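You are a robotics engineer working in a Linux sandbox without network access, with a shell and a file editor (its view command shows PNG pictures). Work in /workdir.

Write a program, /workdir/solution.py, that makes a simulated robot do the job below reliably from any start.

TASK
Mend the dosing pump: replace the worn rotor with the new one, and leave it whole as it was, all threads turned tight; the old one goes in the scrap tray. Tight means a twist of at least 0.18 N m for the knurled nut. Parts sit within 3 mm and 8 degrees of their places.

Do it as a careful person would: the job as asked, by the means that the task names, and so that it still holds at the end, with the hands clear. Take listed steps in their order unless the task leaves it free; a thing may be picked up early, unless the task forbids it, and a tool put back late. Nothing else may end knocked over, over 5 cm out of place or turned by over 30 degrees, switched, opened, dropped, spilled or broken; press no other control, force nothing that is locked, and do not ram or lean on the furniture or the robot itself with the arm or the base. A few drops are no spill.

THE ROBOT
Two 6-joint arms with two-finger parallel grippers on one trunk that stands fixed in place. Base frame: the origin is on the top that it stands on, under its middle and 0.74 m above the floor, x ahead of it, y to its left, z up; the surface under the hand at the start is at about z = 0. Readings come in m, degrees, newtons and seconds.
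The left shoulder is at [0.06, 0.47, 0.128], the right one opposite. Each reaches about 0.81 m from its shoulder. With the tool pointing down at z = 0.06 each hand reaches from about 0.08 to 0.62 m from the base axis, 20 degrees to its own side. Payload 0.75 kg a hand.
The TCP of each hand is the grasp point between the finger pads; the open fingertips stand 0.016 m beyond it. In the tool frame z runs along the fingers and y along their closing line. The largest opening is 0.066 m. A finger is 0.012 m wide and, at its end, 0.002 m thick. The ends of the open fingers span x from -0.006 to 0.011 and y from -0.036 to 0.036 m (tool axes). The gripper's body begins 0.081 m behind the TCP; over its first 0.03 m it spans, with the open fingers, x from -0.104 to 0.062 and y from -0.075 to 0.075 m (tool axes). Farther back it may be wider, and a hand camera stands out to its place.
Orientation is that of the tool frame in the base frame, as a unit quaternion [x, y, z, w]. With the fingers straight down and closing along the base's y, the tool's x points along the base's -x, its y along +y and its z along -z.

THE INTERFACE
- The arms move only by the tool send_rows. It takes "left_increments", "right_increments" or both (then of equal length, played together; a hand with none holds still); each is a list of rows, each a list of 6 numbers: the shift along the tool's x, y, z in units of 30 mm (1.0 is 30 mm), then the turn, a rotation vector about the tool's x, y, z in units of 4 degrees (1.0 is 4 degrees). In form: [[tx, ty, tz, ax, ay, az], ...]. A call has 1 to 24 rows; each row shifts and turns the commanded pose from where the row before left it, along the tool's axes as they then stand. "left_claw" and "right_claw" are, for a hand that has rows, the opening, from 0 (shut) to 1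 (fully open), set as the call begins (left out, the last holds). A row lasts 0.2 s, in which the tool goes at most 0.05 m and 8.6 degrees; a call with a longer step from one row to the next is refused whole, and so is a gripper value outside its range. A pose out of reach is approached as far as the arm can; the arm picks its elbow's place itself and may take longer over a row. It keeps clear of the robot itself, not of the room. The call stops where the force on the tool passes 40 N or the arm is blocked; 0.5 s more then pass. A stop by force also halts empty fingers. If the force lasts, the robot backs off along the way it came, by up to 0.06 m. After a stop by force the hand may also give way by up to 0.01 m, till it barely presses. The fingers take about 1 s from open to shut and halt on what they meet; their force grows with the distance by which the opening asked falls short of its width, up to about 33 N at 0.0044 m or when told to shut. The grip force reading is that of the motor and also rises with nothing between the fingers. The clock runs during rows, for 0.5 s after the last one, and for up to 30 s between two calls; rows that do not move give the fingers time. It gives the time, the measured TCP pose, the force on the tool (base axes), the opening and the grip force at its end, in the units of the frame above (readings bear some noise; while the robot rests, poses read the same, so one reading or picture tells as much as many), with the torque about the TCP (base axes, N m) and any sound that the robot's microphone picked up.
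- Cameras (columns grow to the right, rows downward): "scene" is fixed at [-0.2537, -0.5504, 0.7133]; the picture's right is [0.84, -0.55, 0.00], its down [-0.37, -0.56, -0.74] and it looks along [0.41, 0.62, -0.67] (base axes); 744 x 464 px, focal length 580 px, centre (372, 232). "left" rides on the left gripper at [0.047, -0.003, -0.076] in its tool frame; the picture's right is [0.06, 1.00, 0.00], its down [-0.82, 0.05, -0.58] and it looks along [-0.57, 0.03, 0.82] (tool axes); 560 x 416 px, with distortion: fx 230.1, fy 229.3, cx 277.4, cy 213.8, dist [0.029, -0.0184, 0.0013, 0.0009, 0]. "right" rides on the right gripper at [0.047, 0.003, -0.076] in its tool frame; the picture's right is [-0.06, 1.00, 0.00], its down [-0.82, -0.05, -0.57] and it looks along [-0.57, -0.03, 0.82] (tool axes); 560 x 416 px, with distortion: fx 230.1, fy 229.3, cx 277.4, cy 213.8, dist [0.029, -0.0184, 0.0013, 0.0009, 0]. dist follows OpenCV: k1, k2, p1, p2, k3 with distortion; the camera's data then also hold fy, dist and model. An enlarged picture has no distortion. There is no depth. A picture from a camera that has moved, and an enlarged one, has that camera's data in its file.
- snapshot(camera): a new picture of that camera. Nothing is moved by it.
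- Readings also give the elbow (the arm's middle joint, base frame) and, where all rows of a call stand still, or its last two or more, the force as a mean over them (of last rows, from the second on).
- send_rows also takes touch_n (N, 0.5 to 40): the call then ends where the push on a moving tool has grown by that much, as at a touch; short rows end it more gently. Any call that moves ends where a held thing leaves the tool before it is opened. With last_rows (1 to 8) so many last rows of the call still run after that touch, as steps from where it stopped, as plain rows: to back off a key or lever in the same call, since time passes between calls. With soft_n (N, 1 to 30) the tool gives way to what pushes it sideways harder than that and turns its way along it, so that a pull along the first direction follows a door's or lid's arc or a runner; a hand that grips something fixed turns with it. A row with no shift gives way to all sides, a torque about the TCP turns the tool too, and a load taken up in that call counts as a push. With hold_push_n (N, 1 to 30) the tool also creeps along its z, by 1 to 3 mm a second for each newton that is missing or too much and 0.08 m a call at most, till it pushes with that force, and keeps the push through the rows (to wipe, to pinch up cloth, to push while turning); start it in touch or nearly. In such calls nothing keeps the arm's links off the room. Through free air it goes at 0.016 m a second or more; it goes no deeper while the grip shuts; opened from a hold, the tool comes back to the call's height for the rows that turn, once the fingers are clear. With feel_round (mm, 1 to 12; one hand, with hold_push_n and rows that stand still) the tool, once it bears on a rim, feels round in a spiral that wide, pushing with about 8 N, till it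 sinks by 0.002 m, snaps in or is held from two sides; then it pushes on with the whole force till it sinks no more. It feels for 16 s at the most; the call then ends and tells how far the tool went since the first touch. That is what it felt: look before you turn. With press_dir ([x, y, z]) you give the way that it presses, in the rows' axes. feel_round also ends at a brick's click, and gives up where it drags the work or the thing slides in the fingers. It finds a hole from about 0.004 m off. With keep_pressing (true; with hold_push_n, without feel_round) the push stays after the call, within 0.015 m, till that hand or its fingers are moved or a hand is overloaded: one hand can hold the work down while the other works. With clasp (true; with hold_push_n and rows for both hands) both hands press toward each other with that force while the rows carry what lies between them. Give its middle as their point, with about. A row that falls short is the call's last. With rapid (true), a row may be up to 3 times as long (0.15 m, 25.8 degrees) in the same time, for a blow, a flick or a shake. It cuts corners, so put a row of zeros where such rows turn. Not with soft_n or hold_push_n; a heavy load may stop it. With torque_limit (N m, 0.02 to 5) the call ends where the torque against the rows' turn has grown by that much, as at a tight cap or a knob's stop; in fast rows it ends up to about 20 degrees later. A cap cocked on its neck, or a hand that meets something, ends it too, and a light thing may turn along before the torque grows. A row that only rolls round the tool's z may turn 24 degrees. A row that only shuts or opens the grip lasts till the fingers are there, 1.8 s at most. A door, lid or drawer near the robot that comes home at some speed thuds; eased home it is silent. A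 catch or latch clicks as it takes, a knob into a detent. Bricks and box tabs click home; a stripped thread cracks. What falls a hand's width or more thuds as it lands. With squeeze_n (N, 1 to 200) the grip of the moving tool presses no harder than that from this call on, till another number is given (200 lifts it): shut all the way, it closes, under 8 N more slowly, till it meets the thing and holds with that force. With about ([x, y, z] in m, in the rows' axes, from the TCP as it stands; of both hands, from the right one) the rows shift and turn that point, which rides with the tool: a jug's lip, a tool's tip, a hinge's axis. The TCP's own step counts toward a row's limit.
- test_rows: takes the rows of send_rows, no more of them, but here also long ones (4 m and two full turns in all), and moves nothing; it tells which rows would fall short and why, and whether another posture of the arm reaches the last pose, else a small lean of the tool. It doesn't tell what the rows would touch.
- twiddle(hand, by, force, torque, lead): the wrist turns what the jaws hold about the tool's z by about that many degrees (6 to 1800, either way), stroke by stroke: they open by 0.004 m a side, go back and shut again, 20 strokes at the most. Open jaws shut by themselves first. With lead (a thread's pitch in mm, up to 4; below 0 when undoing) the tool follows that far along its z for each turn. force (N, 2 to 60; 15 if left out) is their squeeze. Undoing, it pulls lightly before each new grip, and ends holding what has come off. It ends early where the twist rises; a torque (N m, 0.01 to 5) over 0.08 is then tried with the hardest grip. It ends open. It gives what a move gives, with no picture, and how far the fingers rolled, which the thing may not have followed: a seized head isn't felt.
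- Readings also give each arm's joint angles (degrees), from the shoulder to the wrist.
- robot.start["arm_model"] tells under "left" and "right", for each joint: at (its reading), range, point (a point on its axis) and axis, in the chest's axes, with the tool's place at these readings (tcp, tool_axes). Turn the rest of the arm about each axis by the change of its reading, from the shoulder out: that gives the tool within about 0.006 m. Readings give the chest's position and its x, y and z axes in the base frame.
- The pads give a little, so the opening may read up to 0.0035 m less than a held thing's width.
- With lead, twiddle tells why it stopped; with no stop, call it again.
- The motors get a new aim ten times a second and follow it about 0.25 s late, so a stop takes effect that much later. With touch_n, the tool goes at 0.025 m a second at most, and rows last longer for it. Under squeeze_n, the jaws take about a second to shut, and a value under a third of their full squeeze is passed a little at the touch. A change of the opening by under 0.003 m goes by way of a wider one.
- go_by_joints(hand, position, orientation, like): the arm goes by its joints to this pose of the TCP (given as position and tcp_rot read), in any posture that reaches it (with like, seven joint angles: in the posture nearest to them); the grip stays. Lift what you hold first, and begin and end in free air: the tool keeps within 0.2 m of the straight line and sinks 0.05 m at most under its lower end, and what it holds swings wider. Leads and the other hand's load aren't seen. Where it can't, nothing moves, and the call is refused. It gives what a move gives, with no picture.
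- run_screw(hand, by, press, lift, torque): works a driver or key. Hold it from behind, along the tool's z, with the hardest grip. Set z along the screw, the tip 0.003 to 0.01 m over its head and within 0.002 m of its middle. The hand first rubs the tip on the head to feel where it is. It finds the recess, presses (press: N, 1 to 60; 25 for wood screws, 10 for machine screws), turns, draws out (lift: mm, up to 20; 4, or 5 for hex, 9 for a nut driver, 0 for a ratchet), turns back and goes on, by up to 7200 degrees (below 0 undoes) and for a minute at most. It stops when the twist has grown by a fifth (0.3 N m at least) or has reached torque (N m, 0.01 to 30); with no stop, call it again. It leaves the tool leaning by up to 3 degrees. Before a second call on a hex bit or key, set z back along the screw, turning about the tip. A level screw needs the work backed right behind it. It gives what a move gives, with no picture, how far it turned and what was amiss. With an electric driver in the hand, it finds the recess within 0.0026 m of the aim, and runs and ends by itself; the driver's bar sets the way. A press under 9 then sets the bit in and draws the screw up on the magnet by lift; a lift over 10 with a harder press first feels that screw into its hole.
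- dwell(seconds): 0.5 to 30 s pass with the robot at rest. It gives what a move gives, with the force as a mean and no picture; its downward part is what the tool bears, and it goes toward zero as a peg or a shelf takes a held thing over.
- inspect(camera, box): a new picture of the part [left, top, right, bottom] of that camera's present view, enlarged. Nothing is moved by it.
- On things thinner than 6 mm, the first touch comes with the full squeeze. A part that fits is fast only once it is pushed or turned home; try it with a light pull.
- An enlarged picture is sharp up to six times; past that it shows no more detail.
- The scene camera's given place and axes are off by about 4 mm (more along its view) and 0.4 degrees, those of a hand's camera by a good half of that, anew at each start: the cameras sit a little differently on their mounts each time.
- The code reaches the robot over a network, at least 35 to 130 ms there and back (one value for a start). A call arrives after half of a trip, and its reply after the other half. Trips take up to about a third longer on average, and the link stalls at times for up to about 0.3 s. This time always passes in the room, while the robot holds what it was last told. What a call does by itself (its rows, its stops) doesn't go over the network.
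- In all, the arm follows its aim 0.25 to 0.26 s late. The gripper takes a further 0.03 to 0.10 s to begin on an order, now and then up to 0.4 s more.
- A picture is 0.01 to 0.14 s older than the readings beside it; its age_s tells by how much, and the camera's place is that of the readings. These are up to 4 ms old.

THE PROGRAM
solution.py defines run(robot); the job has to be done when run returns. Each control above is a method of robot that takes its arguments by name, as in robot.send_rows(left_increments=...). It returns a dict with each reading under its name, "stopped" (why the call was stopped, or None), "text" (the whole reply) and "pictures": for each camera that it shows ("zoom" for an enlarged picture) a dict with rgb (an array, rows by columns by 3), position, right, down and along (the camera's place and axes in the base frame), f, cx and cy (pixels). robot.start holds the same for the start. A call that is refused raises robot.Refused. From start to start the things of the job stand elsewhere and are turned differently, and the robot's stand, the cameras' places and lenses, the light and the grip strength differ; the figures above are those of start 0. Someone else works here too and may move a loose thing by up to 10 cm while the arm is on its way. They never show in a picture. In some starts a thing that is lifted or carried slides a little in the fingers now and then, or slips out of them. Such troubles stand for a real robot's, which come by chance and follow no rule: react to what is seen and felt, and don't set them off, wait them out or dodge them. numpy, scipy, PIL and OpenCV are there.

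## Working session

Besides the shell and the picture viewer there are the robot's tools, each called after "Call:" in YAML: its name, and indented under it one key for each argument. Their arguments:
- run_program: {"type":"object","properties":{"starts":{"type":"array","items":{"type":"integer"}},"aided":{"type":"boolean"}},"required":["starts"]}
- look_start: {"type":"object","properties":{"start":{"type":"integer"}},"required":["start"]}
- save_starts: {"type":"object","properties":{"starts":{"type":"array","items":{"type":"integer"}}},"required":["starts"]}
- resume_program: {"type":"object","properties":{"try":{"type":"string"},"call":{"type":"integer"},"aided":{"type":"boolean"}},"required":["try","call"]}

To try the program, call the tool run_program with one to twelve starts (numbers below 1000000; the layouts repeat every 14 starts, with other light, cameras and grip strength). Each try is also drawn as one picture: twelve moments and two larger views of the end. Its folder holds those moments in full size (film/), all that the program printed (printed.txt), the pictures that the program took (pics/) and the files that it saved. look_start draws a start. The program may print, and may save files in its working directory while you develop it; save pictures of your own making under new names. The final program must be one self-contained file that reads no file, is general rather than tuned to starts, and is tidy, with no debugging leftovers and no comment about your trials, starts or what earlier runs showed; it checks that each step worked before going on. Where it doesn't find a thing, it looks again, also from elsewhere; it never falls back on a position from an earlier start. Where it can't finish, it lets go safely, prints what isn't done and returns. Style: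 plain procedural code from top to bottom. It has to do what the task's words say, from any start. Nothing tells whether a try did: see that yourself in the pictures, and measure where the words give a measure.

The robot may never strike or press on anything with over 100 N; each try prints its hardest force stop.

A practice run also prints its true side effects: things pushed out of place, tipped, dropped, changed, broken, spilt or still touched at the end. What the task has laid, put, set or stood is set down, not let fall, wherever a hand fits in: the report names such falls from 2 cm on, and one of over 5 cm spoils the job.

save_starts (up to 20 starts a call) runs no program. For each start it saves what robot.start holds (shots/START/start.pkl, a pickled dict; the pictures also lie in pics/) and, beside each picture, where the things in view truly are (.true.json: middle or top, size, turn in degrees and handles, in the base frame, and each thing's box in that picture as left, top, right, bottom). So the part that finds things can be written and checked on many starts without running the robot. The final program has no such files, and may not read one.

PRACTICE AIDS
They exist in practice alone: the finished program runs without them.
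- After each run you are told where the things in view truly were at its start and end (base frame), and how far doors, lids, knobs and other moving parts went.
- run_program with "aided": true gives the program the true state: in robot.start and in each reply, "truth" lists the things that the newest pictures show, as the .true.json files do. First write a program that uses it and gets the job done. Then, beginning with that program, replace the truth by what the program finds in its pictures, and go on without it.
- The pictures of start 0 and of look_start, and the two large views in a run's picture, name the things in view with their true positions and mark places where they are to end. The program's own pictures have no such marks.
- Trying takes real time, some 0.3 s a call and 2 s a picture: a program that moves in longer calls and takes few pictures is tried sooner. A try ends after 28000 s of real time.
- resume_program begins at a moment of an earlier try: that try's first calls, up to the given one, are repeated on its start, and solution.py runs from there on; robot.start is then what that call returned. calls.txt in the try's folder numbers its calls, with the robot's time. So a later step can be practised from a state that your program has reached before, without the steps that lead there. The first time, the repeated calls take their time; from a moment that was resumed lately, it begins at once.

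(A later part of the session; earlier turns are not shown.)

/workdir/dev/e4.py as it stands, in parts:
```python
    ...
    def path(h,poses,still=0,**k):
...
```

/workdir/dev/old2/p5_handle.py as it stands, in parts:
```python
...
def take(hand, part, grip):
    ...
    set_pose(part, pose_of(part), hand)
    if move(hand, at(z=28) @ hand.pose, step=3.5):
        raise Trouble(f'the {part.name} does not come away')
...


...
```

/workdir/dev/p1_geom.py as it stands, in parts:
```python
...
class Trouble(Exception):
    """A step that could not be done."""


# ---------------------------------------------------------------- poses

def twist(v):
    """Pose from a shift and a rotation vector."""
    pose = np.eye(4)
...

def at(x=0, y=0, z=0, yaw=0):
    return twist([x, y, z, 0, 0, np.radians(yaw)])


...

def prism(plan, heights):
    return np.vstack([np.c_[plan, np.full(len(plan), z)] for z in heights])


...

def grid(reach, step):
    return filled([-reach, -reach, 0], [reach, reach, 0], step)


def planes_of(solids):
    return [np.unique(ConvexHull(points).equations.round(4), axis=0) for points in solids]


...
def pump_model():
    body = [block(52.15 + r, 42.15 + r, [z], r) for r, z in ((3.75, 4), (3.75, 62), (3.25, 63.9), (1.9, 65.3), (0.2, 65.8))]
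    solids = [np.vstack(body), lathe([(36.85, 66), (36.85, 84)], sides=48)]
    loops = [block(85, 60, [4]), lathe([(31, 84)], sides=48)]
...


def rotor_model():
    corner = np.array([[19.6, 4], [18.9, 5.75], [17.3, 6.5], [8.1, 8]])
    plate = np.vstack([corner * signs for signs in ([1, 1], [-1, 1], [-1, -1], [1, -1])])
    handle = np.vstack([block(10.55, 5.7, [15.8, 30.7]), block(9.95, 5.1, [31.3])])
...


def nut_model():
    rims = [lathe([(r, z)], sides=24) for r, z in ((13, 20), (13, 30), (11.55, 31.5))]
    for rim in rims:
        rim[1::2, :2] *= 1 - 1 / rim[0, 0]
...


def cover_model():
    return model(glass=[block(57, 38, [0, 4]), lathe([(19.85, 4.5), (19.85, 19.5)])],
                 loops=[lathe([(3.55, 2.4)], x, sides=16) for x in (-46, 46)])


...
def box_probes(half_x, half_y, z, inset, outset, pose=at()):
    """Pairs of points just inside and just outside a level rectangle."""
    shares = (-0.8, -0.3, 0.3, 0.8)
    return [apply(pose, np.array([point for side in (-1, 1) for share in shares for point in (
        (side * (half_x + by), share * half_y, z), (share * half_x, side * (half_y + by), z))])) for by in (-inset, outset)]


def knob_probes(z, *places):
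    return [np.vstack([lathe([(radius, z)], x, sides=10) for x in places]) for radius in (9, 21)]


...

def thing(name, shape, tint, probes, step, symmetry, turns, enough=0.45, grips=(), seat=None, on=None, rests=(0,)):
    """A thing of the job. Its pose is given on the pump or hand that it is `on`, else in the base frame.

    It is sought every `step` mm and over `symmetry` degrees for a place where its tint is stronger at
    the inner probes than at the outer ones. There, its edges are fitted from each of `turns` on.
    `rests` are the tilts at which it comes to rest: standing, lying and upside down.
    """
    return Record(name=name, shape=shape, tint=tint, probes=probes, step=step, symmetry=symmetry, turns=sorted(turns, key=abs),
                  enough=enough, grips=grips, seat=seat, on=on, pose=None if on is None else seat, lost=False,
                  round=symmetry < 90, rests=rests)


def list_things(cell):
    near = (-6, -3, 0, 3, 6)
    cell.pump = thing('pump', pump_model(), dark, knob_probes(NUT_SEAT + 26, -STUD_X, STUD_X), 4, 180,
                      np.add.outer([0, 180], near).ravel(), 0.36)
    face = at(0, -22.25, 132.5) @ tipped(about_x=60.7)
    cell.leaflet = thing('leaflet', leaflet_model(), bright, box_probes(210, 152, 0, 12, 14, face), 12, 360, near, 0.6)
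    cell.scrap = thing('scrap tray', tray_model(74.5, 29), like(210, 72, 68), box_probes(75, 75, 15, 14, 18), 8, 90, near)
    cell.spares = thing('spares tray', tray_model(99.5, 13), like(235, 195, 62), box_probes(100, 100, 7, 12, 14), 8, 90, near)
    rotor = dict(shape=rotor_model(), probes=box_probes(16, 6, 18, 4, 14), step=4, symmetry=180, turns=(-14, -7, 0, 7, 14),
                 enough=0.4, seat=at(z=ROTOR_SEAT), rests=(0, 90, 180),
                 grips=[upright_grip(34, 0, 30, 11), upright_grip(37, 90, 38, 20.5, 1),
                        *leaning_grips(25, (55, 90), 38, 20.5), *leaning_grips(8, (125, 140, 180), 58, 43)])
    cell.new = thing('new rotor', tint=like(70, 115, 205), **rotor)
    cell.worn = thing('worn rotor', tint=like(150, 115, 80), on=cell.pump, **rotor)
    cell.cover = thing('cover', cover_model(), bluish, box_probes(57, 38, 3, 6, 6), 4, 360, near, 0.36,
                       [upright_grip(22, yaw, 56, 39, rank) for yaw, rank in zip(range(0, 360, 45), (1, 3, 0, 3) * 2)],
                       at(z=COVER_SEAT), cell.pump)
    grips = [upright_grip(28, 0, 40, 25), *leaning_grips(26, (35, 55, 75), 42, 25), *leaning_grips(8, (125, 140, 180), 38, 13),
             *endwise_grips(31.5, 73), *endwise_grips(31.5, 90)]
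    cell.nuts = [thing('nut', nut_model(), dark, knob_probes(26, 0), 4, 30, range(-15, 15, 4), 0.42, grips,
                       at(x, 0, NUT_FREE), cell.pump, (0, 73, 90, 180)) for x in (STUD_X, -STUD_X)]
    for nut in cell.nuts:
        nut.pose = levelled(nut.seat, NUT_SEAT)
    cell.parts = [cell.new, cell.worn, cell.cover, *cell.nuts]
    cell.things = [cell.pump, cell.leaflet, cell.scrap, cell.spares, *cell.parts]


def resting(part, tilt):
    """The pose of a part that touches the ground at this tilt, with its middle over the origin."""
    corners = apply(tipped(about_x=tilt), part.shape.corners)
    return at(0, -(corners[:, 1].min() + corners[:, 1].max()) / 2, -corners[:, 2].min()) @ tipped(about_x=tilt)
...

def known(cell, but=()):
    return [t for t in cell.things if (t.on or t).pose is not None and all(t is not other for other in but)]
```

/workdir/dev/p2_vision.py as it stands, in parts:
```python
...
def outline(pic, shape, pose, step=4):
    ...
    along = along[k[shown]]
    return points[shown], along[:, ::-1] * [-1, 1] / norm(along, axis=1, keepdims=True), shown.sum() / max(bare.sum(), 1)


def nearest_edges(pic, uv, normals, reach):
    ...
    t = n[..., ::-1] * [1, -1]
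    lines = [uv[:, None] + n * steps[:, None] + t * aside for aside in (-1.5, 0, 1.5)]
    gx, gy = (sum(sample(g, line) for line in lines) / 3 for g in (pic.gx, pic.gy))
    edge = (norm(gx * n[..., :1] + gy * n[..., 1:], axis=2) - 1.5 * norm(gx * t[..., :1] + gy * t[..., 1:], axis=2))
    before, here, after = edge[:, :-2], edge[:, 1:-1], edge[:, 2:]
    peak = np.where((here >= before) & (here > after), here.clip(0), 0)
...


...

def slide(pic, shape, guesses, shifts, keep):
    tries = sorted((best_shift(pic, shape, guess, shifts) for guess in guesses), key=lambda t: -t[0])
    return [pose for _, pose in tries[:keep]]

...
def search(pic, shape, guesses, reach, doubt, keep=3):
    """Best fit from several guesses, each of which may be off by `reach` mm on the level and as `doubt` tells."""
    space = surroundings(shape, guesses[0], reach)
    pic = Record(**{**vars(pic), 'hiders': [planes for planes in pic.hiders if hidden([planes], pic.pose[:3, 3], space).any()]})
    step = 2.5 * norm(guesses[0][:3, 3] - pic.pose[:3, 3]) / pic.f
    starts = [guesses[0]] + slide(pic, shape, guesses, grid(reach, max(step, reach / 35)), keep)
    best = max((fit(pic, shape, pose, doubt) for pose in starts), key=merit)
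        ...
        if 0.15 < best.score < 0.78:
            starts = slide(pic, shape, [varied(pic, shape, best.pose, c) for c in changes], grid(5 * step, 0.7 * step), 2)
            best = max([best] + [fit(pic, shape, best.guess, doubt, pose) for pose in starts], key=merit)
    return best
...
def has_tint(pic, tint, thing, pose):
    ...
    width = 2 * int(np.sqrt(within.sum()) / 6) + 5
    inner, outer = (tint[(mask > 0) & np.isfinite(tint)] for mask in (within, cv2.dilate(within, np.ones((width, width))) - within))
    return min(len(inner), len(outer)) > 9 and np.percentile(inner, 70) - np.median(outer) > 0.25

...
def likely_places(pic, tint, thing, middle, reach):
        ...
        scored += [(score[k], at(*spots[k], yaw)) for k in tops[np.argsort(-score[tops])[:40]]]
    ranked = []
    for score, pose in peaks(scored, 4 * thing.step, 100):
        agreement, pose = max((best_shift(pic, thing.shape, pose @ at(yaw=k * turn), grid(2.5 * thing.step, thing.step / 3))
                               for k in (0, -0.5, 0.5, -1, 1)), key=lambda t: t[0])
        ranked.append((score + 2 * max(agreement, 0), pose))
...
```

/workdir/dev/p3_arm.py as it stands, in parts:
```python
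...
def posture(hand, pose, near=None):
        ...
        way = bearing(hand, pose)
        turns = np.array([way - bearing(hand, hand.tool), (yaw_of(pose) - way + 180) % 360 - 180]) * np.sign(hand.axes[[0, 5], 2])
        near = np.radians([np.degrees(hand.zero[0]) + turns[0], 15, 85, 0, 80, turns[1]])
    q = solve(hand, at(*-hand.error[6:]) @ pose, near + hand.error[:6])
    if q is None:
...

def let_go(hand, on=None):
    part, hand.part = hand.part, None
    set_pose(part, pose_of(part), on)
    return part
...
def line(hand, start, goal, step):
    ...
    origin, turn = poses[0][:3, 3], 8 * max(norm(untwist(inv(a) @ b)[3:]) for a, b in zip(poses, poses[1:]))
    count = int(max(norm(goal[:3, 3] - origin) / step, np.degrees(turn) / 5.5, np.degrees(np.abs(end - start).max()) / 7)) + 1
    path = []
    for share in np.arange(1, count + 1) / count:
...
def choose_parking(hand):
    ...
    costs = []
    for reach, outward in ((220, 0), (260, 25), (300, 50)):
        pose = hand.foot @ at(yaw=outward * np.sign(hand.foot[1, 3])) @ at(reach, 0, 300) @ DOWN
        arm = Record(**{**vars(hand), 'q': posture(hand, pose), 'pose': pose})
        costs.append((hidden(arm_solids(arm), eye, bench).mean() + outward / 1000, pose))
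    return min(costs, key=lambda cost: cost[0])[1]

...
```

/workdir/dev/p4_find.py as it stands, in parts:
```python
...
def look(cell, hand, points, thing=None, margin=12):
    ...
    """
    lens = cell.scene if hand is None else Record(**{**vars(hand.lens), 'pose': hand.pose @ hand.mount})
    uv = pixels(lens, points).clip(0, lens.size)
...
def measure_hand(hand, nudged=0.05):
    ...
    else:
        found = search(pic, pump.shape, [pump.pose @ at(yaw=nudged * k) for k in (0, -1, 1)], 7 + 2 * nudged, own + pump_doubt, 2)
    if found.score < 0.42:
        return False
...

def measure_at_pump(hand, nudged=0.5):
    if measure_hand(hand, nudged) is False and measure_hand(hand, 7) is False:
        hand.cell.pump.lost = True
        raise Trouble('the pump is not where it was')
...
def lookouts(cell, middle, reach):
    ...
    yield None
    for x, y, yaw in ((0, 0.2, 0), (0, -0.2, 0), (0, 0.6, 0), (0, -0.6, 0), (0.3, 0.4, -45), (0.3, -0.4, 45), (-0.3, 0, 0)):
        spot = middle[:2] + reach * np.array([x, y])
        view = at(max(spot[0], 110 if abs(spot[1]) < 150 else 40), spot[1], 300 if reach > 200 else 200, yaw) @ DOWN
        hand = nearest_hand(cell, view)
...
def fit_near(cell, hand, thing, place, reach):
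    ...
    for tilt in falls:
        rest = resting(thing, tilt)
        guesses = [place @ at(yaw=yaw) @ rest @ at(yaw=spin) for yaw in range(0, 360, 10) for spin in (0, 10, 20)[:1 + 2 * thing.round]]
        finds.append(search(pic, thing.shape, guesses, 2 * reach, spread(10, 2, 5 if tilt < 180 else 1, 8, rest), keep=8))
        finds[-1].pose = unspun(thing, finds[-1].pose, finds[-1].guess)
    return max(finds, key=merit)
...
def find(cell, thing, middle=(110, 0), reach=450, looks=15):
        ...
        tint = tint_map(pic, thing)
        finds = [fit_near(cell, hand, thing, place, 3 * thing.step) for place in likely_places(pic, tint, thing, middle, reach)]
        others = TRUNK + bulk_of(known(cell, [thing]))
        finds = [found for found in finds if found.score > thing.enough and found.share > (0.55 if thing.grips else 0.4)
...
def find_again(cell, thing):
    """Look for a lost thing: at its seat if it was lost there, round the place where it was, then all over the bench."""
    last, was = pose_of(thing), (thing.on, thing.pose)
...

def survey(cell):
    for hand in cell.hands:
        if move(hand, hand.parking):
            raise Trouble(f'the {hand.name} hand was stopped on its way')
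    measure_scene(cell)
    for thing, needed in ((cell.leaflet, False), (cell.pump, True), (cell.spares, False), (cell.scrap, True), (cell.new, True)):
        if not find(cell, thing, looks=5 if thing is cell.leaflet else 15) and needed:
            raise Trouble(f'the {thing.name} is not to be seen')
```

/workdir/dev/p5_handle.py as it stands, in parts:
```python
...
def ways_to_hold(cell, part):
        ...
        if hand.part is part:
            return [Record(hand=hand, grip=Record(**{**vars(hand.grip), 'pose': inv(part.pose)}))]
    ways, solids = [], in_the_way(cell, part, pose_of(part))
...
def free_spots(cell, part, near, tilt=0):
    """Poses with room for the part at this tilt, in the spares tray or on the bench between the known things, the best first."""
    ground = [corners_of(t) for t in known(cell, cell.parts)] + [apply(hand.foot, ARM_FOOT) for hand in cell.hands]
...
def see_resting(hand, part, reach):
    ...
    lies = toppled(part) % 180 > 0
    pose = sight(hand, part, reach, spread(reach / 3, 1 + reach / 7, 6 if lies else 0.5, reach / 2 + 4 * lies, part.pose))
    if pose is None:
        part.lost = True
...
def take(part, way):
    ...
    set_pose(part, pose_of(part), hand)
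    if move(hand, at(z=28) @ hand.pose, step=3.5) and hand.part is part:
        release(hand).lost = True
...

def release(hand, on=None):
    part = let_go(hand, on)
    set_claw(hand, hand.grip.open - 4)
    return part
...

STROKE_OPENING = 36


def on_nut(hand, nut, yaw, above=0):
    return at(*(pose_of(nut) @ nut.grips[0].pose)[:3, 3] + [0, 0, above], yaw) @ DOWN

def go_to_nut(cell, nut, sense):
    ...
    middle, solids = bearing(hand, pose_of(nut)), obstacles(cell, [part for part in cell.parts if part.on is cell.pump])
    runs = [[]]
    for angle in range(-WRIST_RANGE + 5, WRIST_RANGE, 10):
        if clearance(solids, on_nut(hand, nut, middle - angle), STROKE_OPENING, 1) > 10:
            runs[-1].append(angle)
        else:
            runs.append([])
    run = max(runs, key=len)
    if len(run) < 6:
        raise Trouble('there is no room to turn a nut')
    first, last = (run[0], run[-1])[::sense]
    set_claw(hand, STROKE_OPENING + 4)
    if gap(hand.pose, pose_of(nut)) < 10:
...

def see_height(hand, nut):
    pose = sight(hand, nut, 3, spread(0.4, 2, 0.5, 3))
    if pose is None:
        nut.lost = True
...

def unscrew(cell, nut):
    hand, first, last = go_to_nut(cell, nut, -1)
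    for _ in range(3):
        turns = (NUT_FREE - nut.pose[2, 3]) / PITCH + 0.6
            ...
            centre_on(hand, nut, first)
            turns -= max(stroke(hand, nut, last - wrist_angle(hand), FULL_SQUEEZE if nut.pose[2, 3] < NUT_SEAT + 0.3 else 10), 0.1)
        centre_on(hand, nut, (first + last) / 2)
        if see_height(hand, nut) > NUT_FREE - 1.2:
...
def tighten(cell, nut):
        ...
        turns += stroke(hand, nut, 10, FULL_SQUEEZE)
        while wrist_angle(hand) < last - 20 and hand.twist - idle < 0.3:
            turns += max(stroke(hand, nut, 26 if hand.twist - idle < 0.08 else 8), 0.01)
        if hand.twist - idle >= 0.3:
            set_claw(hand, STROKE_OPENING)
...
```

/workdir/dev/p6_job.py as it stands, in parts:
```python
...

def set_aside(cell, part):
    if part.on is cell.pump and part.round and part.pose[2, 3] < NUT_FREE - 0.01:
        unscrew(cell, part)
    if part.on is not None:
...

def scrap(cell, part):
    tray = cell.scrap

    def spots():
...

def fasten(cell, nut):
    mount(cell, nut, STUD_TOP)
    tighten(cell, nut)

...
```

```bash
cd /workdir/dev; python3 - <<'E'
from sub import sub
g='p1_geom.py'
sub(g,'''def prism(plan, heights):
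    return np.vstack([np.c_[plan, np.full(len(plan), z)] for z in heights])''','''def prism(footprint, heights):
    return np.vstack([np.c_[footprint, np.full(len(footprint), z)] for z in heights])''')
sub(g,'''def at(x=0, y=0, z=0, yaw=0):
''','''def at(x=0, y=0, z=0, yaw=0):
    """A level pose; angles are in degrees."""
''')
sub(g,'''def planes_of(solids):
''','''def planes_of(solids):
    """The face planes of each convex solid, from its corners."""
''')
sub(g,'''def grid(reach, step):
''','''def grid(reach, step):
    """Points that fill a level square."""
''')
sub(g,'''    body = [block(52.15 + r, 42.15 + r, [z], r) for r, z in ((3.75, 4), (3.75, 62), (3.25, 63.9), (1.9, 65.3), (0.2, 65.8))]
''','''    """The body, the rotor's housing, two studs, two hose ports and the base plate."""
    body = [block(52.15 + r, 42.15 + r, [z], r)
            for r, z in ((3.75, 4), (3.75, 62), (3.25, 63.9), (1.9, 65.3), (0.2, 65.8))]
''')
sub(g,'''def rotor_model():
''','''def rotor_model():
    """The hub, two plates with a roller between them at each end, and the handle."""
''')
sub(g,'''def nut_model():
''','''def nut_model():
    """A stem under a fluted knob."""
''')
sub(g,'''def cover_model():
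''','''def cover_model():
    """A clear plate with a dome and two holes."""
''')
sub(g,'''    shares = (-0.8, -0.3, 0.3, 0.8)
    return [apply(pose, np.array([point for side in (-1, 1) for share in shares for point in (
        (side * (half_x + by), share * half_y, z), (share * half_x, side * (half_y + by), z))])) for by in (-inset, outset)]
''','''    probes = []
    for by in (-inset, outset):
        points = [[(side * (half_x + by), share * half_y, z), (share * half_x, side * (half_y + by), z)]
                  for side in (-1, 1) for share in (-0.8, -0.3, 0.3, 0.8)]
        probes.append(apply(pose, np.vstack(points)))
    return probes
''')
sub(g,'''def knob_probes(z, *places):
''','''def knob_probes(z, *places):
    """Pairs of points on and beside the knobs of nuts at these places."""
''')
sub(g,'''def thing(name, shape, tint, probes, step, symmetry, turns, enough=0.45, grips=(), seat=None, on=None, rests=(0,)):''','''def new_thing(name, shape, tint, probes, step, symmetry, turns, enough=0.45, grips=(), seat=None, on=None, rests=(0,)):''')
sub(g,'''    the inner probes than at the outer ones. There, its edges are fitted from each of `turns` on.
    `rests` are the tilts at which it comes to rest: standing, lying and upside down.
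''','''    the inner probes than at the outer ones. There, its edges are fitted from each of `turns` on, and
    a score of `enough` counts as seen. `rests` are the tilts at which it can rest, from standing to upside down.
''')
sub(g,'''    return Record(name=name, shape=shape, tint=tint, probes=probes, step=step, symmetry=symmetry, turns=sorted(turns, key=abs),
                  enough=enough, grips=grips, seat=seat, on=on, pose=None if on is None else seat, lost=False,
                  round=symmetry < 90, rests=rests)
''','''    return Record(name=name, shape=shape, tint=tint, probes=probes, step=step, symmetry=symmetry, round=symmetry < 90,
                  turns=sorted(turns, key=abs), enough=enough, grips=grips, seat=seat, rests=rests,
                  on=on, pose=None if on is None else seat, lost=False)
''')
s=open(g).read()
a=s.index('def list_things(cell):'); b=s.index('    for nut in cell.nuts:\n')
s=s[:a]+'''def list_things(cell):
    """Describe the things. Where they stand is not known yet, but for the parts that sit on the pump."""
    near = (-6, -3, 0, 3, 6)
    cell.pump = new_thing('pump', pump_model(), dark, knob_probes(NUT_SEAT + 26, -STUD_X, STUD_X),
                          step=4, symmetry=180, turns=np.add.outer([0, 180], near).ravel(), enough=0.36)
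    face = at(0, -22.25, 132.5) @ tipped(about_x=60.7)
    cell.leaflet = new_thing('leaflet', leaflet_model(), bright, box_probes(210, 152, 0, 12, 14, face),
                             step=12, symmetry=360, turns=near, enough=0.6)
    cell.scrap = new_thing('scrap tray', tray_model(74.5, 29), like(210, 72, 68), box_probes(75, 75, 15, 14, 18),
                           step=8, symmetry=90, turns=near)
    cell.spares = new_thing('spares tray', tray_model(99.5, 13), like(235, 195, 62), box_probes(100, 100, 7, 12, 14),
                            step=8, symmetry=90, turns=near)

    grips = [upright_grip(34, 0, 30, 11), upright_grip(37, 90, 38, 20.5, 1),
             *leaning_grips(25, (55, 90), 38, 20.5), *leaning_grips(8, (125, 140, 180), 58, 43)]
    rotor = dict(shape=rotor_model(), probes=box_probes(16, 6, 18, 4, 14), step=4, symmetry=180,
                 turns=(-14, -7, 0, 7, 14), enough=0.4, grips=grips, seat=at(z=ROTOR_SEAT), rests=(0, 90, 180))
    cell.new = new_thing('new rotor', tint=like(70, 115, 205), **rotor)
    cell.worn = new_thing('worn rotor', tint=like(150, 115, 80), on=cell.pump, **rotor)

    grips = [upright_grip(22, yaw, 56, 39, rank) for yaw, rank in zip(range(0, 360, 45), (1, 3, 0, 3) * 2)]
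    cell.cover = new_thing('cover', cover_model(), bluish, box_probes(57, 38, 3, 6, 6), step=4, symmetry=360,
                           turns=near, enough=0.36, grips=grips, seat=at(z=COVER_SEAT), on=cell.pump)

    grips = [upright_grip(28, 0, 40, 25), *leaning_grips(26, (35, 55, 75), 42, 25),
             *leaning_grips(8, (125, 140, 180), 38, 13), *endwise_grips(31.5, 73), *endwise_grips(31.5, 90)]
    cell.nuts = [new_thing('nut', nut_model(), dark, knob_probes(26, 0), step=4, symmetry=30, turns=range(-15, 15, 4),
                           enough=0.42, grips=grips, seat=at(x, 0, NUT_FREE), on=cell.pump, rests=(0, 73, 90, 180))
                 for x in (STUD_X, -STUD_X)]
'''+s[b:]
open(g,'w').write(s)
sub(g,'''        nut.pose = levelled(nut.seat, NUT_SEAT)
    cell.parts''','''        nut.pose = levelled(nut.seat, NUT_SEAT)

    cell.parts''')
sub(g,'''def known(cell, but=()):
''','''def known(cell, but=()):
    """The things whose places are known."""
''')

v='p2_vision.py'
sub(v,'''    return points[shown], along[:, ::-1] * [-1, 1] / norm(along, axis=1, keepdims=True), shown.sum() / max(bare.sum(), 1)
''','''    normals = along[:, ::-1] * [-1, 1] / norm(along, axis=1, keepdims=True)
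    return points[shown], normals, shown.sum() / max(bare.sum(), 1)
''')
sub(v,'''    lines = [uv[:, None] + n * steps[:, None] + t * aside for aside in (-1.5, 0, 1.5)]
    gx, gy = (sum(sample(g, line) for line in lines) / 3 for g in (pic.gx, pic.gy))
    edge = (norm(gx * n[..., :1] + gy * n[..., 1:], axis=2) - 1.5 * norm(gx * t[..., :1] + gy * t[..., 1:], axis=2))
''','''    tracks = [uv[:, None] + n * steps[:, None] + t * aside for aside in (-1.5, 0, 1.5)]
    gx, gy = (sum(sample(g, track) for track in tracks) / 3 for g in (pic.gx, pic.gy))
    edge = norm(gx * n[..., :1] + gy * n[..., 1:], axis=2) - 1.5 * norm(gx * t[..., :1] + gy * t[..., 1:], axis=2)
''')
sub(v,'''def slide(pic, shape, guesses, shifts, keep):
''','''def slide(pic, shape, guesses, shifts, keep):
    """The `keep` best guesses, each at its best shift."""
''')
sub(v,'''    space = surroundings(shape, guesses[0], reach)
    pic = Record(**{**vars(pic), 'hiders': [planes for planes in pic.hiders if hidden([planes], pic.pose[:3, 3], space).any()]})
    step = 2.5 * norm(guesses[0][:3, 3] - pic.pose[:3, 3]) / pic.f
''','''    eye, space = pic.pose[:3, 3], surroundings(shape, guesses[0], reach)
    pic = altered(pic, hiders=[planes for planes in pic.hiders if hidden([planes], eye, space).any()])
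    step = 2.5 * norm(guesses[0][:3, 3] - eye) / pic.f
''')
sub(v,'''            starts = slide(pic, shape, [varied(pic, shape, best.pose, c) for c in changes], grid(5 * step, 0.7 * step), 2)
''','''            others = [varied(pic, shape, best.pose, change) for change in changes]
            starts = slide(pic, shape, others, grid(5 * step, 0.7 * step), 2)
''')
sub(v,'''    inner, outer = (tint[(mask > 0) & np.isfinite(tint)] for mask in (within, cv2.dilate(within, np.ones((width, width))) - within))
''','''    around = cv2.dilate(within, np.ones((width, width))) - within
    inner, outer = (tint[(mask > 0) & np.isfinite(tint)] for mask in (within, around))
''')
sub(v,'''    ranked = []
    for score, pose in peaks(scored, 4 * thing.step, 100):
        agreement, pose = max((best_shift(pic, thing.shape, pose @ at(yaw=k * turn), grid(2.5 * thing.step, thing.step / 3))
''','''    ranked, shifts = [], grid(2.5 * thing.step, thing.step / 3)
    for score, pose in peaks(scored, 4 * thing.step, 100):
        agreement, pose = max((best_shift(pic, thing.shape, pose @ at(yaw=k * turn), shifts)
''')
sub(g,'''    """A step that could not be done."""

''','''    """A step that could not be done."""


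def altered(record, **changes):
    return Record(**{**vars(record), **changes})

''')

a='p3_arm.py'
sub(a,'''        turns = np.array([way - bearing(hand, hand.tool), (yaw_of(pose) - way + 180) % 360 - 180]) * np.sign(hand.axes[[0, 5], 2])
''','''        turns = np.array([way - bearing(hand, hand.tool), (yaw_of(pose) - way + 180) % 360 - 180])
        turns *= np.sign(hand.axes[[0, 5], 2])
''')
sub(a,'''    count = int(max(norm(goal[:3, 3] - origin) / step, np.degrees(turn) / 5.5, np.degrees(np.abs(end - start).max()) / 7)) + 1
''','''    swing = np.abs(end - start).max()
    count = int(max(norm(goal[:3, 3] - origin) / step, np.degrees(turn) / 5.5, np.degrees(swing) / 7)) + 1
''')
sub(a,'''    for reach, outward in ((220, 0), (260, 25), (300, 50)):
        pose = hand.foot @ at(yaw=outward * np.sign(hand.foot[1, 3])) @ at(reach, 0, 300) @ DOWN
        arm = Record(**{**vars(hand), 'q': posture(hand, pose), 'pose': pose})
        costs.append((hidden(arm_solids(arm), eye, bench).mean() + outward / 1000, pose))
''','''    for reach, splay in ((220, 0), (260, 25), (300, 50)):
        pose = hand.foot @ at(yaw=splay * np.sign(hand.foot[1, 3])) @ at(reach, 0, 300) @ DOWN
        arm = altered(hand, q=posture(hand, pose), pose=pose)
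        costs.append((hidden(arm_solids(arm), eye, bench).mean() + splay / 1000, pose))
''')
sub(a,'''def let_go(hand, on=None):
''','''def let_go(hand, on=None):
    """Note that the held part is no longer in the hand, and give it."""
''')

f='p4_find.py'
sub(f,"""Record(**{**vars(hand.lens), 'pose': hand.pose @ hand.mount})""","altered(hand.lens, pose=hand.pose @ hand.mount)")
sub(f,'''        found = search(pic, pump.shape, [pump.pose @ at(yaw=nudged * k) for k in (0, -1, 1)], 7 + 2 * nudged, own + pump_doubt, 2)
''','''        guesses = [pump.pose @ at(yaw=nudged * k) for k in (0, -1, 1)]
        found = search(pic, pump.shape, guesses, 7 + 2 * nudged, own + pump_doubt, keep=2)
''')
sub(f,'''    for x, y, yaw in ((0, 0.2, 0), (0, -0.2, 0), (0, 0.6, 0), (0, -0.6, 0), (0.3, 0.4, -45), (0.3, -0.4, 45), (-0.3, 0, 0)):
''','''    for x, y, yaw in ((0, 0.2, 0), (0, -0.2, 0), (0, 0.6, 0), (0, -0.6, 0),
                      (0.3, 0.4, -45), (0.3, -0.4, 45), (-0.3, 0, 0)):
''')
sub(f,'''        rest = resting(thing, tilt)
        guesses = [place @ at(yaw=yaw) @ rest @ at(yaw=spin) for yaw in range(0, 360, 10) for spin in (0, 10, 20)[:1 + 2 * thing.round]]
        finds.append(search(pic, thing.shape, guesses, 2 * reach, spread(10, 2, 5 if tilt < 180 else 1, 8, rest), keep=8))
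''','''        rest, spins = resting(thing, tilt), (0, 10, 20) if thing.round else (0,)
        guesses = [place @ at(yaw=yaw) @ rest @ at(yaw=spin) for yaw in range(0, 360, 10) for spin in spins]
        doubt = spread(10, 2, 5 if tilt < 180 else 1, 8, rest)
        finds.append(search(pic, thing.shape, guesses, 2 * reach, doubt, keep=8))
''')
sub(f,'''        finds = [fit_near(cell, hand, thing, place, 3 * thing.step) for place in likely_places(pic, tint, thing, middle, reach)]
''','''        places = likely_places(pic, tint, thing, middle, reach)
        finds = [fit_near(cell, hand, thing, place, 3 * thing.step) for place in places]
''')
sub(f,'''    """Look for a lost thing: at its seat if it was lost there, round the place where it was, then all over the bench."""''','''    """Look for a lost thing: at its seat if it was lost there, round where it was, then all over the bench."""''')
sub(f,'''def survey(cell):
''','''def survey(cell):
    """Take the hands out of the scene camera's view, and find the things."""
''')
sub(f,'''    for thing, needed in ((cell.leaflet, False), (cell.pump, True), (cell.spares, False), (cell.scrap, True), (cell.new, True)):
''','''    for thing, needed in ((cell.leaflet, False), (cell.pump, True), (cell.spares, False),
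                          (cell.scrap, True), (cell.new, True)):
''')
sub(f,'''def measure_at_pump(hand, nudged=0.5):
''','''def measure_at_pump(hand, nudged=0.5):
    """Measure a hand that works at the pump, with a wider search if the pump does not show at once."""
''')

h='p5_handle.py'
sub(h,"""Record(**{**vars(hand.grip), 'pose': inv(part.pose)})""","altered(hand.grip, pose=inv(part.pose))")
sub(h,'''    """Poses with room for the part at this tilt, in the spares tray or on the bench between the known things, the best first."""''','''    """Poses with room for the part at this tilt, in the spares tray or between the known things, the best first."""''')
sub(h,'''    pose = sight(hand, part, reach, spread(reach / 3, 1 + reach / 7, 6 if lies else 0.5, reach / 2 + 4 * lies, part.pose))
''','''    doubt = spread(reach / 3, 1 + reach / 7, 6 if lies else 0.5, reach / 2 + 4 * lies, part.pose)
    pose = sight(hand, part, reach, doubt)
''')
sub(h,"step=3.5) and hand.part is part:","step=3.5):")
sub(h,'''def release(hand, on=None):
''','''def release(hand, on=None):
    """Open the fingers, and give the part that they held."""
''')
sub(h,'''def on_nut(hand, nut, yaw, above=0):
    return at(*(pose_of(nut) @ nut.grips[0].pose)[:3, 3] + [0, 0, above], yaw) @ DOWN''','''def on_nut(nut, yaw, higher=0):
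    """The tool's pose for turning a nut."""
    return at(*(pose_of(nut) @ nut.grips[0].pose)[:3, 3] + [0, 0, higher], yaw) @ DOWN''')
sub(h,"on_nut(hand, nut, ","on_nut(nut, ",None)
sub(h,'''    runs = [[]]
''','''    arcs = [[]]
''')
sub(h,'''            runs[-1].append(angle)
        else:
            runs.append([])
    run = max(runs, key=len)
    if len(run) < 6:
        raise Trouble('there is no room to turn a nut')
    first, last = (run[0], run[-1])[::sense]
''','''            arcs[-1].append(angle)
        else:
            arcs.append([])
    arc = max(arcs, key=len)
    if len(arc) < 6:
        raise Trouble('there is no room to turn a nut')
    first, last = (arc[0], arc[-1])[::sense]
''')
sub(h,'''STROKE_OPENING = 36
''','''STROKE_OPENING = 36
TIGHT = 0.3  # N m at the wrist beyond its friction: the 0.18 N m asked for, with a margin for the reading
''')
sub(h,"hand.twist - idle < 0.3:","hand.twist - idle < TIGHT:")
sub(h,"hand.twist - idle >= 0.3:","hand.twist - idle >= TIGHT:")
sub(h,'''def see_height(hand, nut):
''','''def see_height(hand, nut):
    """See how high a nut stands on its stud."""
''')
sub(h,'''def unscrew(cell, nut):
''','''def unscrew(cell, nut):
    """Turn a nut back till it is seen to stand loose at the top of its stud."""
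''')
sub(h,'''            turns -= max(stroke(hand, nut, last - wrist_angle(hand), FULL_SQUEEZE if nut.pose[2, 3] < NUT_SEAT + 0.3 else 10), 0.1)
''','''            squeeze = FULL_SQUEEZE if nut.pose[2, 3] < NUT_SEAT + 0.3 else 10
            turns -= max(stroke(hand, nut, last - wrist_angle(hand), squeeze), 0.1)
''')
j='p6_job.py'
sub(j,'''def set_aside(cell, part):
''','''def set_aside(cell, part):
    """Take a nut or the cover off the pump, and set it down at a free spot."""
''')
sub(j,'''def scrap(cell, part):
''','''def scrap(cell, part):
    """Set a part down in the scrap tray."""
''')
sub(j,'''def fasten(cell, nut):
''','''def fasten(cell, nut):
    """Put a nut on its stud and turn it tight."""
''')
E
./build.sh; awk 'length>120' ../solution.py; wc -l ../solution.py
cat old3/p[0-9]_*.py > /tmp/oldsol.py; cd /workdir; OMP_NUM_THREADS=1 python3 - <<'E'
import sys; sys.path[:0]=['/tmp','/workdir']
import oldsol as A, solution as B, numpy as np
a,b=A.Record(),B.Record(); A.list_things(a); B.list_things(b)
def same(x,y,p=''):
    if callable(x): return
    if isinstance(x,A.Record):
        assert set(vars(x))==set(vars(y)),p
        for k in vars(x): same(getattr(x,k),getattr(y,k),p+'.'+k)
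    elif isinstance(x,(list,tuple)):
        assert len(x)==len(y),p
        for u,v in zip(x,y): same(u,v,p)
    else: assert np.all(np.asarray(x)==np.asarray(y)),p
same(a,b); print('same')
E
cat dev/mock.py | head -60
```

```text
1579 ../solution.py
same
exec(open('lib.py').read())
import sys,traceback,os
class Refused(Exception): pass
class Mock:
    Refused=Refused
    def __init__(s,n):
        s.start=shot(n); s.r=dict(s.start); s.clock=0; s.calls=0; s.cell=None; s.slow=0; s.worst=(99,''); s.width=25; s.low=99
    def send_rows(s,**k):
        name=[n for n in('left','right') if n+'_increments' in k][0]; hand=[h for h in s.cell.hands if h.name==name][0]
        rows=k[name+'_increments']; assert 1<=len(rows)<=24,len(rows)
        T=forward(hand,hand.q)[0]; q=hand.q
        for r in rows:
            r=np.array(r)*np.r_[[30]*3,[np.radians(4)]*3]
            assert norm(r[:3])<50 and (np.degrees(norm(r[3:]))<8.6 or norm(r[:5])==0 and np.degrees(abs(r[5]))<=24),r
            T=T@twist(r); q=solve(hand,T,q); assert q is not None
            assert (q>hand.limits[:,0]).all() and (q<hand.limits[:,1]).all(), np.degrees(q)
            c=room(fixed_solids(s.cell)+placed(s.cell.leaflet.shape.bulk,s.L['dosing pump leaflet']),apply(T,np.vstack(GRIPPER_BODY))).min()
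            if c<s.worst[0]: s.worst=(round(c),fmt(T))
            s.low=min(s.low,apply(T,np.vstack(GRIPPER_BODY))[:,2].min())
        s.clock+=.2*len(rows)+.6; s.calls+=1
        a=np.zeros(7); a[JOINTS]=np.degrees(q)
        s.r.update({name+'_position':T[:3,3]/1000,name+'_tcp_rot':Rotation.from_matrix(T[:3,:3]).as_quat(),name+'_joint angles':a,'stopped':None})
        if name+'_claw' in k:
            o=k[name+'_claw']*66
            s.r[name+'_opening']=(o or s.width)/1000
        nut=min(s.cell.nuts,key=lambda n:gap(pose_of(n),T)) if s.cell.pump.pose is not None else None
        s.r[name+'_moment']=[0,0,0.5 if nut is not None and nut.on is s.cell.pump and nut.pose[2,3]<88.01 else 0.05]
        return dict(s.r)
def drive(hand,path,**o):
    for f in range(0,len(path),24): send(hand,rows_between(hand,[hand.q]+path[f:f+24]),**o); hand.aim=hand.q
    return False
_lt=list_things
def list_things(cell): cell.robot.cell=cell; _lt(cell)
def find(cell,t,*a,**k):
    if t.name in os.environ.get('MISS','').split(','): return False
    t.pose=cell.robot.L[{'pump':'dosing pump','leaflet':'dosing pump leaflet'}.get(t.name,t.name)]; return True
def measure_hand(hand,n=0): hand.measured_at=hand.q; return True
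def measure_mount(h): return True
def measure_scene(c): pass
def finish(cell): park(cell)
def sight(hand,part,*a): return pose_of(part) if part.on is not None or not part.grips else at(z=floor_at(hand.cell,part.pose)-corners_of(part)[:,2].min())@part.pose
_take=take
def take(part,way):
    way.hand.cell.robot.width=way.grip.width; _take(part,way)
_bring=bring
def bring(cell,part,goals):
    t=time.time(); hand,goal=_bring(cell,part,goals)
    LOG.append(f"{part.name.split()[0]}:{hand.name[0]}r{hand.grip.rank}"+(f'L{hand.grip.lean}' if hand.grip.lean else '')+f"y{yaw_of(hand.pose):.0f}>({goal[0,3]:.0f},{goal[1,3]:.0f},{goal[2,3]:.0f})"+(f' T{time.time()-t:.0f}' if time.time()-t>8 else '')); return hand,goal
_put=put_down
def put_down(hand,goal):
    if sys._getframe(1).f_code.co_name=='bring': LOG.append(f'RELAY {hand.name[0]} {fmt(goal)}')
    EXTRA.append((apply(goal,hand.part.shape.corners),(0,160,0) if hand.name=='left' else (200,0,200))); _put(hand,goal)
_g=go_to_nut
def go_to_nut(*a):
    a[0].robot.width=25; r=_g(*a)
    if a[2]<0: LOG.append(f'span{r[1]},{r[2]}')
    return r
def trouble_init(s,*a): Exception.__init__(s,*a); LOG.append('TROUBLE '+a[0]+' @'+sys._getframe(1).f_code.co_name)
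Trouble.__init__=trouble_init
LOG=[]; EXTRA=[]
```

```bash
cd /workdir/dev; sed -n 60,200p mock.py; cat lib.py; grep -l -i "shove" *.py; for i in 17 18 19 20 21 22 23; do echo "== x$i"; head -c 400 x$i.py; echo; done
```

```text
LOG=[]; EXTRA=[]
if __name__=='__main__':
  for n in eval(sys.argv[1]):
    R=Mock(n); R.L=layout(n); LOG.clear(); EXTRA.clear(); t=time.time()
    try: run(R)
    except Exception as e: LOG.append(traceback.format_exc()[-700:])
    print(n,f'{R.clock:.0f}s {R.calls}c real{time.time()-t:.0f} worst{R.worst[0]}',' '.join(LOG),flush=True)
    if len(sys.argv)>2:
        import map as M
        cv2.imwrite(f'/tmp/map{n}.png',cv2.resize(cv2.putText(M.mapim(R.L,EXTRA),str(n),(5,25),0,.9,(0,0,0),2),None,fx=.7,fy=.7,interpolation=cv2.INTER_AREA))
import glob,json,pickle,time
for f in sorted(glob.glob('/workdir/dev/p[0-9]_*.py')): exec(compile(open(f).read(),f,'exec'))
np.set_printoptions(precision=2, suppress=True, linewidth=170)
STARTS=list(range(28))+[29,31,34,38,40,45]
def shot(s): return pickle.load(open(f'/workdir/shots/{s}/start.pkl','rb'))
def layout(s):
    out={}
    for k in STARTS:
        if k%14==s%14:
            for cam in ('scene','left','right'):
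                for t in json.load(open(f'/workdir/shots/{k}/pics/000_{cam}.true.json'))['things']:
                    if 'centre' in t: out[t['name']]=at(t['centre'][0]*1000,t['centre'][1]*1000,t['foot_top_z'][0]*1000,t['yaw'])
    return out
def draw(im,pic,shape,pose,col=(255,0,0),k=1):
    for a,b in pixels(pic,apply(pose,shape.ends)): cv2.line(im,tuple(((a+.5)*k).round().astype(int).tolist()),tuple(((b+.5)*k).round().astype(int).tolist()),col,1)
def fmt(T): return f'[{T[0,3]:.1f} {T[1,3]:.1f} {T[2,3]:.1f} yaw {yaw_of(T):.1f} tilt {min(tilt_of(T),180-tilt_of(T)):.1f}]'
_layout=layout
def layout(s):
    out=_layout(s); k=s%14
    if k==6: out['spares tray']=at(73,176,0,-94); out['scrap tray']=at(243,-354,0,-118)
    if k in(3,6,10,12): out['dosing pump leaflet']={3:at(-187,80,0,94),6:at(384,-10,0,-88),10:at(-179,10,0,90),12:at(-160,80,0,89)}[k]
    return out
PARKED=[3,6,8,9,10,15,23,26]
def parked(s,cam):
    d=pickle.load(open(f'/workdir/runs/022_start{s}/parked.pkl','rb')); p=d[cam]; pic=prepared(p,camera_pose(p))
    if cam!='scene': pic.hiders=placed(model(hiders=finger_corners(66,75,3)),d[cam+'_tool'])
    return pic
def saved(path):
    """a search saved by dbg.py -> (pic, dict)"""
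    import os
    from PIL import Image
    d=pickle.load(open(path,'rb')); run=os.path.dirname(os.path.dirname(os.path.abspath(path)))
    fs=sorted((f for f in glob.glob(run+'/pics/*.png') if not os.path.basename(f).startswith('000')),key=lambda f:int(os.path.basename(f).split('_')[0]))
    rgb=np.array(Image.open(fs[d['n']-1]).convert('RGB'))
    pic=prepared(dict(rgb=rgb,f=d['f'],cx=d['centre'][0]+.5,cy=d['centre'][1]+.5),d['pose']); pic.hiders=d['hiders']
    return pic,d
== x17
exec(open('lib.py').read())
import os
cell=Record(); list_things(cell); nut=cell.nuts[0]; nut.on=None
def look(cell,hand,*a): return PIC
seen=set(); ims=[]
for f in sorted(glob.glob('/workdir/runs/026_start11/o/*.pkl'))+sorted(glob.glob('/workdir/runs/025_start8/o/*.pkl')):
    d=pickle.load(open(f,'rb')); lo=332 if '026' in f else 342
    if d['call']<lo or d['name']!='nut' or (f[:28],d['n']) in 
== x18
import sys
src=open('mock.py').read().replace("if __name__=='__main__':","if 0:"); exec(src)
rng=np.random.default_rng(1); TOT={}
def set_aside(cell,part):
    h=nearest_hand(cell,pose_of(part)); ways=ways_to_hold(cell,part); goals=free_spots(cell,part,pose_of(part),0)
    w,g=plan(cell,part,ways,goals,10) or plan(cell,part,ways,goals,0); set_pose(part,g,None); LOG.append(f'{part.name[0]}{w.hand.n
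== x19
import sys
src=open('mock.py').read().replace("if __name__=='__main__':","if 0:"); exec(src)
SP={0:[(172,-135),(124,147)],1:[(193,-3),(227,319)],2:[(247,-124),(243,158)],3:[(133,156),(111,-114)],4:[(264,-141),(286,151)],5:[(217,-123),(79,215)],6:[(246,-163),(250,-111)],7:[(168,-103),(242,127)],8:[(204,-290),(222,124)],9:[(258,-68),(130,244)],10:[(66,151),(118,-99)],11:[(246,-91),(250,119)],12:[(9,
== x20
import sys
src=open('mock.py').read().replace("if __name__=='__main__':","if 0:"); exec(src)
def state(path,n):
    R=Mock(n); R.L=layout(n); cell=Record(robot=R,taken=[]); cell.scene=prepared(R.start['pictures']['scene'],camera_pose(R.start['pictures']['scene']))
    cell.hands=[new_hand(cell,h) for h in('left','right')]; list_things(cell)
    things,hands,*_=pickle.load(open(path,'rb')); every=c
== x21
exec(open('lib.py').read())
for n in range(14):
    s=shot(n); cell=Record(robot=Record(start=s),taken=[]); cell.scene=prepared(s['pictures']['scene'],camera_pose(s['pictures']['scene']))
    cell.hands=[new_hand(cell,k) for k in('left','right')]; list_things(cell); L=layout(n)
    out=[]
    for t in (cell.spares,cell.scrap,cell.new,cell.pump,cell.leaflet):
        nm={'pump':'dosing pump','leafl
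== x22
import glob,re,pickle,numpy as np
for run in sorted(glob.glob('/workdir/runs/0[23][3456]_*')):
    if not re.search(r'/(025|026|033|034)_',run): continue
    try: L=open(run+'/log.txt').read().split('\n')
    except: continue
    tr=[(i,l) for i,l in enumerate(L) if 'TROUBLE' in l and 'not where' in l or 'DROP' in l]
    out=[]; dropped=False
    for i,l in tr:
        if 'DROP' in l: out.append('
== x23
import glob,re,numpy as np
np.set_printoptions(precision=1,suppress=True,linewidth=200)
tot=0
for run in sorted(glob.glob('/workdir/runs/0*_start*')):
    if not re.search(r'/(026|033|034)_',run): continue
    cur=None; prev=None; out=[]; ctx=''
    for l in open(run+'/log.txt'):
        if '> take' in l: cur=l.split('> take')[1].replace('None','').strip(); prev=None; tot+=1; k=0
        if '> ins
```

```bash
cd /workdir/dev; cat x19.py x20.py; tail -n 30 o5.txt | cut -c1-200
```

```text
import sys
src=open('mock.py').read().replace("if __name__=='__main__':","if 0:"); exec(src)
SP={0:[(172,-135),(124,147)],1:[(193,-3),(227,319)],2:[(247,-124),(243,158)],3:[(133,156),(111,-114)],4:[(264,-141),(286,151)],5:[(217,-123),(79,215)],6:[(246,-163),(250,-111)],7:[(168,-103),(242,127)],8:[(204,-290),(222,124)],9:[(258,-68),(130,244)],10:[(66,151),(118,-99)],11:[(246,-91),(250,119)],12:[(9,195),(101,-187)],13:[(153,-120),(237,102)]}
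rng=np.random.default_rng(1); tot=[0,0,0]
def persist(cell,step,*a):
    for t in (cell.leaflet,cell.pump,cell.spares,cell.scrap): find(cell,t)
    cell.new.on=cell.pump; cell.new.pose=cell.new.seat; set_pose(cell.worn,cell.scrap.pose,None)
    for nut,s in zip(cell.nuts,SP[N]): set_pose(nut,at(*s),None)
    for part in cell.nuts:
        P0=part.pose
        for k in range(12):
          for _ in range(200):
            a=rng.uniform(0,6.28); r=rng.uniform(30,100)
            P=at(P0[0,3]+r*np.cos(a),P0[1,3]+r*np.sin(a),0,rng.uniform(0,360)); P=at(z=floor_at(cell,P))@P@resting(part,73)
            if room(obstacles(cell,[part]),apply(P,surroundings(part.shape,at(),0))).min()>3: break
          part.pose=P; w=ways_to_hold(cell,part); tot[0]+=1; tot[1]+=any(x.grip.rank==3 for x in w); tot[2]+=bool(w)
          if not w: print(N,fmt(P),'pump frame',(inv(cell.pump.pose)@P)[:2,3].round(),'nearest',[t.name for t in cell.things if t is not part and room(placed(t.shape.bulk,pose_of(t)),P[None,:3,3]).min()<40])
        part.on=cell.pump; part.pose=levelled(part.seat,NUT_SEAT)
    raise SystemExit
for N in eval(sys.argv[1]):
    R=Mock(N); R.L=layout(N)
    try: run(R)
    except SystemExit: pass
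print(tot)
import sys
src=open('mock.py').read().replace("if __name__=='__main__':","if 0:"); exec(src)
def state(path,n):
    R=Mock(n); R.L=layout(n); cell=Record(robot=R,taken=[]); cell.scene=prepared(R.start['pictures']['scene'],camera_pose(R.start['pictures']['scene']))
    cell.hands=[new_hand(cell,h) for h in('left','right')]; list_things(cell)
    things,hands,*_=pickle.load(open(path,'rb')); every=cell.things+cell.hands
    for t,(v,on) in zip(cell.things,things): t.pose=v['pose']; t.on=None if on is None else every[on]
    for h,(v,part,grip) in zip(cell.hands,hands): vars(h).update(v)
    return cell
if __name__=='__main__':
  cell=state('/workdir/runs/030_start11/ck7.pkl',11); nut=cell.nuts[0]
  d=[pickle.load(open(f,'rb')) for f in sorted(glob.glob('/workdir/runs/030_start11/o/*.pkl'))]; nut.pose=[x['found']['pose'] for x in d if x['name']=='nut' and 60<tilt_of(x['found']['pose'])<90][0]
  print(fmt(nut.pose),fmt(cell.leaflet.pose))
  names=['trunk','mast','f1','f2']+[t.name for t in known(cell,[nut]) for s in t.shape.bulk]; solids=obstacles(cell,[nut]); h=cell.hands[1]
  for g in nut.grips:
    for yaw in range(0,360,30):
        tool=nut.pose@at(yaw=yaw)@g.pose
        if tool[2,2]>-.5 or abs(tool[2,1])>.25: continue
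        body=apply(tool,np.vstack(GRIPPER_BODY)); r=[room([s],body).min() for s in solids]; q=posture(h,tool)
        print(g.rank,g.lean,yaw,fmt(tool),f'clear {clearance(solids,tool,g.open,1):.0f}',names[np.argmin(r)],None if q is None else np.degrees(q).round(),[round(ease(k,nut.pose@at(yaw=yaw),g,solids),1) for k in cell.hands])
4 0.9s rank 1 slide 0.46 next [] fit 0.52 other 0.00 err [ 31.17 -10.11   0.09] 2.7
5 0.7s rank 1 slide 0.33 next [] fit 0.48 other 0.40 err [6.81 1.54 0.22] -4.2
6 0.5s rank 0 slide 0.60 next [0.19] fit 0.67 other 0.34 err [-10.7    3.85  -0.26] 13.5
7 0.5s rank 0 slide 0.57 next [] fit 0.59 other 0.00 err [-0.81  1.08  0.21] 3.1
8 0.7s rank 0 slide 0.48 next [0.47] fit 0.57 other 0.56 err [-314.05 -267.71   -0.38] 89.7
9 0.5s rank 4 slide 0.14 next [0.39] fit 0.53 other 0.37 err [-139.3  -327.94    0.25] 19.8
10 0.4s rank 0 slide 0.43 next [0.09] fit 0.60 other 0.33 err [16.07  1.16  0.09] -17.1
11 1.2s rank 0 slide 0.63 next [0.38] fit 0.82 other 0.51 err [ 9.68 -1.63 -0.1 ] 7.1
12 0.8s rank 7 slide 0.24 next [0.39] fit 0.54 other 0.43 err [399.1  -11.37   0.44] 76.9
13 0.4s rank 0 slide 0.56 next [0.33] fit 0.55 other 0.39 err [ 8.33 10.11  0.06] -2.7
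14 0.5s rank 1 slide 0.45 next [0.48] fit 0.66 other 0.48 err [-10.13 -12.    -0.27] 15.0
15 0.5s rank 3 slide 0.27 next [0.34] fit 0.42 other 0.40 err [-16.79 480.74   3.92] -74.7
16 0.6s rank 1 slide 0.46 next [0.13] fit 0.38 other 0.00 err [  8.57 -11.9    0.13] 9.4
17 0.6s rank 1 slide 0.50 next [0.34] fit 0.56 other 0.41 err [ 0.93 -6.32  0.13] 7.5
18 0.5s rank 0 slide 0.47 next [] fit 0.65 other 0.00 err [ 6.65 -0.02  0.17] -2.3
19 0.8s rank 0 slide 0.56 next [] fit 0.62 other 0.00 err [13.    1.39 -0.03] -6.8
20 0.5s rank 0 slide 0.69 next [0.46] fit 0.74 other 0.44 err [ 2.95 -1.71  0.14] 5.6
21 0.6s rank 0 slide 0.56 next [0.1] fit 0.55 other 0.00 err [-7.35  7.38  0.09] 4.8
22 0.5s rank 0 slide 0.46 next [] fit 0.62 other 0.00 err [ 10.08 -17.49   0.37] -13.3
23 0.5s rank 1 slide 0.39 next [0.57] fit 0.45 other 0.45 err [ -70.47 -380.85    0.08] 34.7
24 0.5s rank 0 slide 0.62 next [] fit 0.79 other 0.00 err [ 1.39 -3.4  -0.12] 3.0
25 0.4s rank 0 slide 0.34 next [] fit 0.67 other 0.00 err [ 9.21 13.7  -0.2 ] 16.1
26 0.4s rank 1 slide 0.31 next [] fit 0.43 other 0.00 err [ 2.47  6.25 -0.13] -63.8
27 0.5s rank 0 slide 0.68 next [] fit 0.56 other 0.00 err [-1.94  5.25 -0.06] -2.5
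29 0.6s rank 1 slide 0.40 next [] fit 0.71 other 0.00 err [-3.26  0.26  3.46] -0.4
31 0.4s rank 0 slide 0.55 next [] fit 0.91 other 0.00 err [-8.69 -5.92 -0.02] -0.7
34 0.5s rank 0 slide 0.58 next [] fit 0.82 other 0.00 err [-3.39 -4.56 -0.3 ] 2.0
38 0.8s rank 1 slide 0.39 next [] fit 0.64 other 0.00 err [-9.28 -4.87  0.29] -0.6
40 0.5s rank 0 slide 0.62 next [] fit 0.55 other 0.00 err [-7.95  8.44  0.19] 8.1
45 none
```

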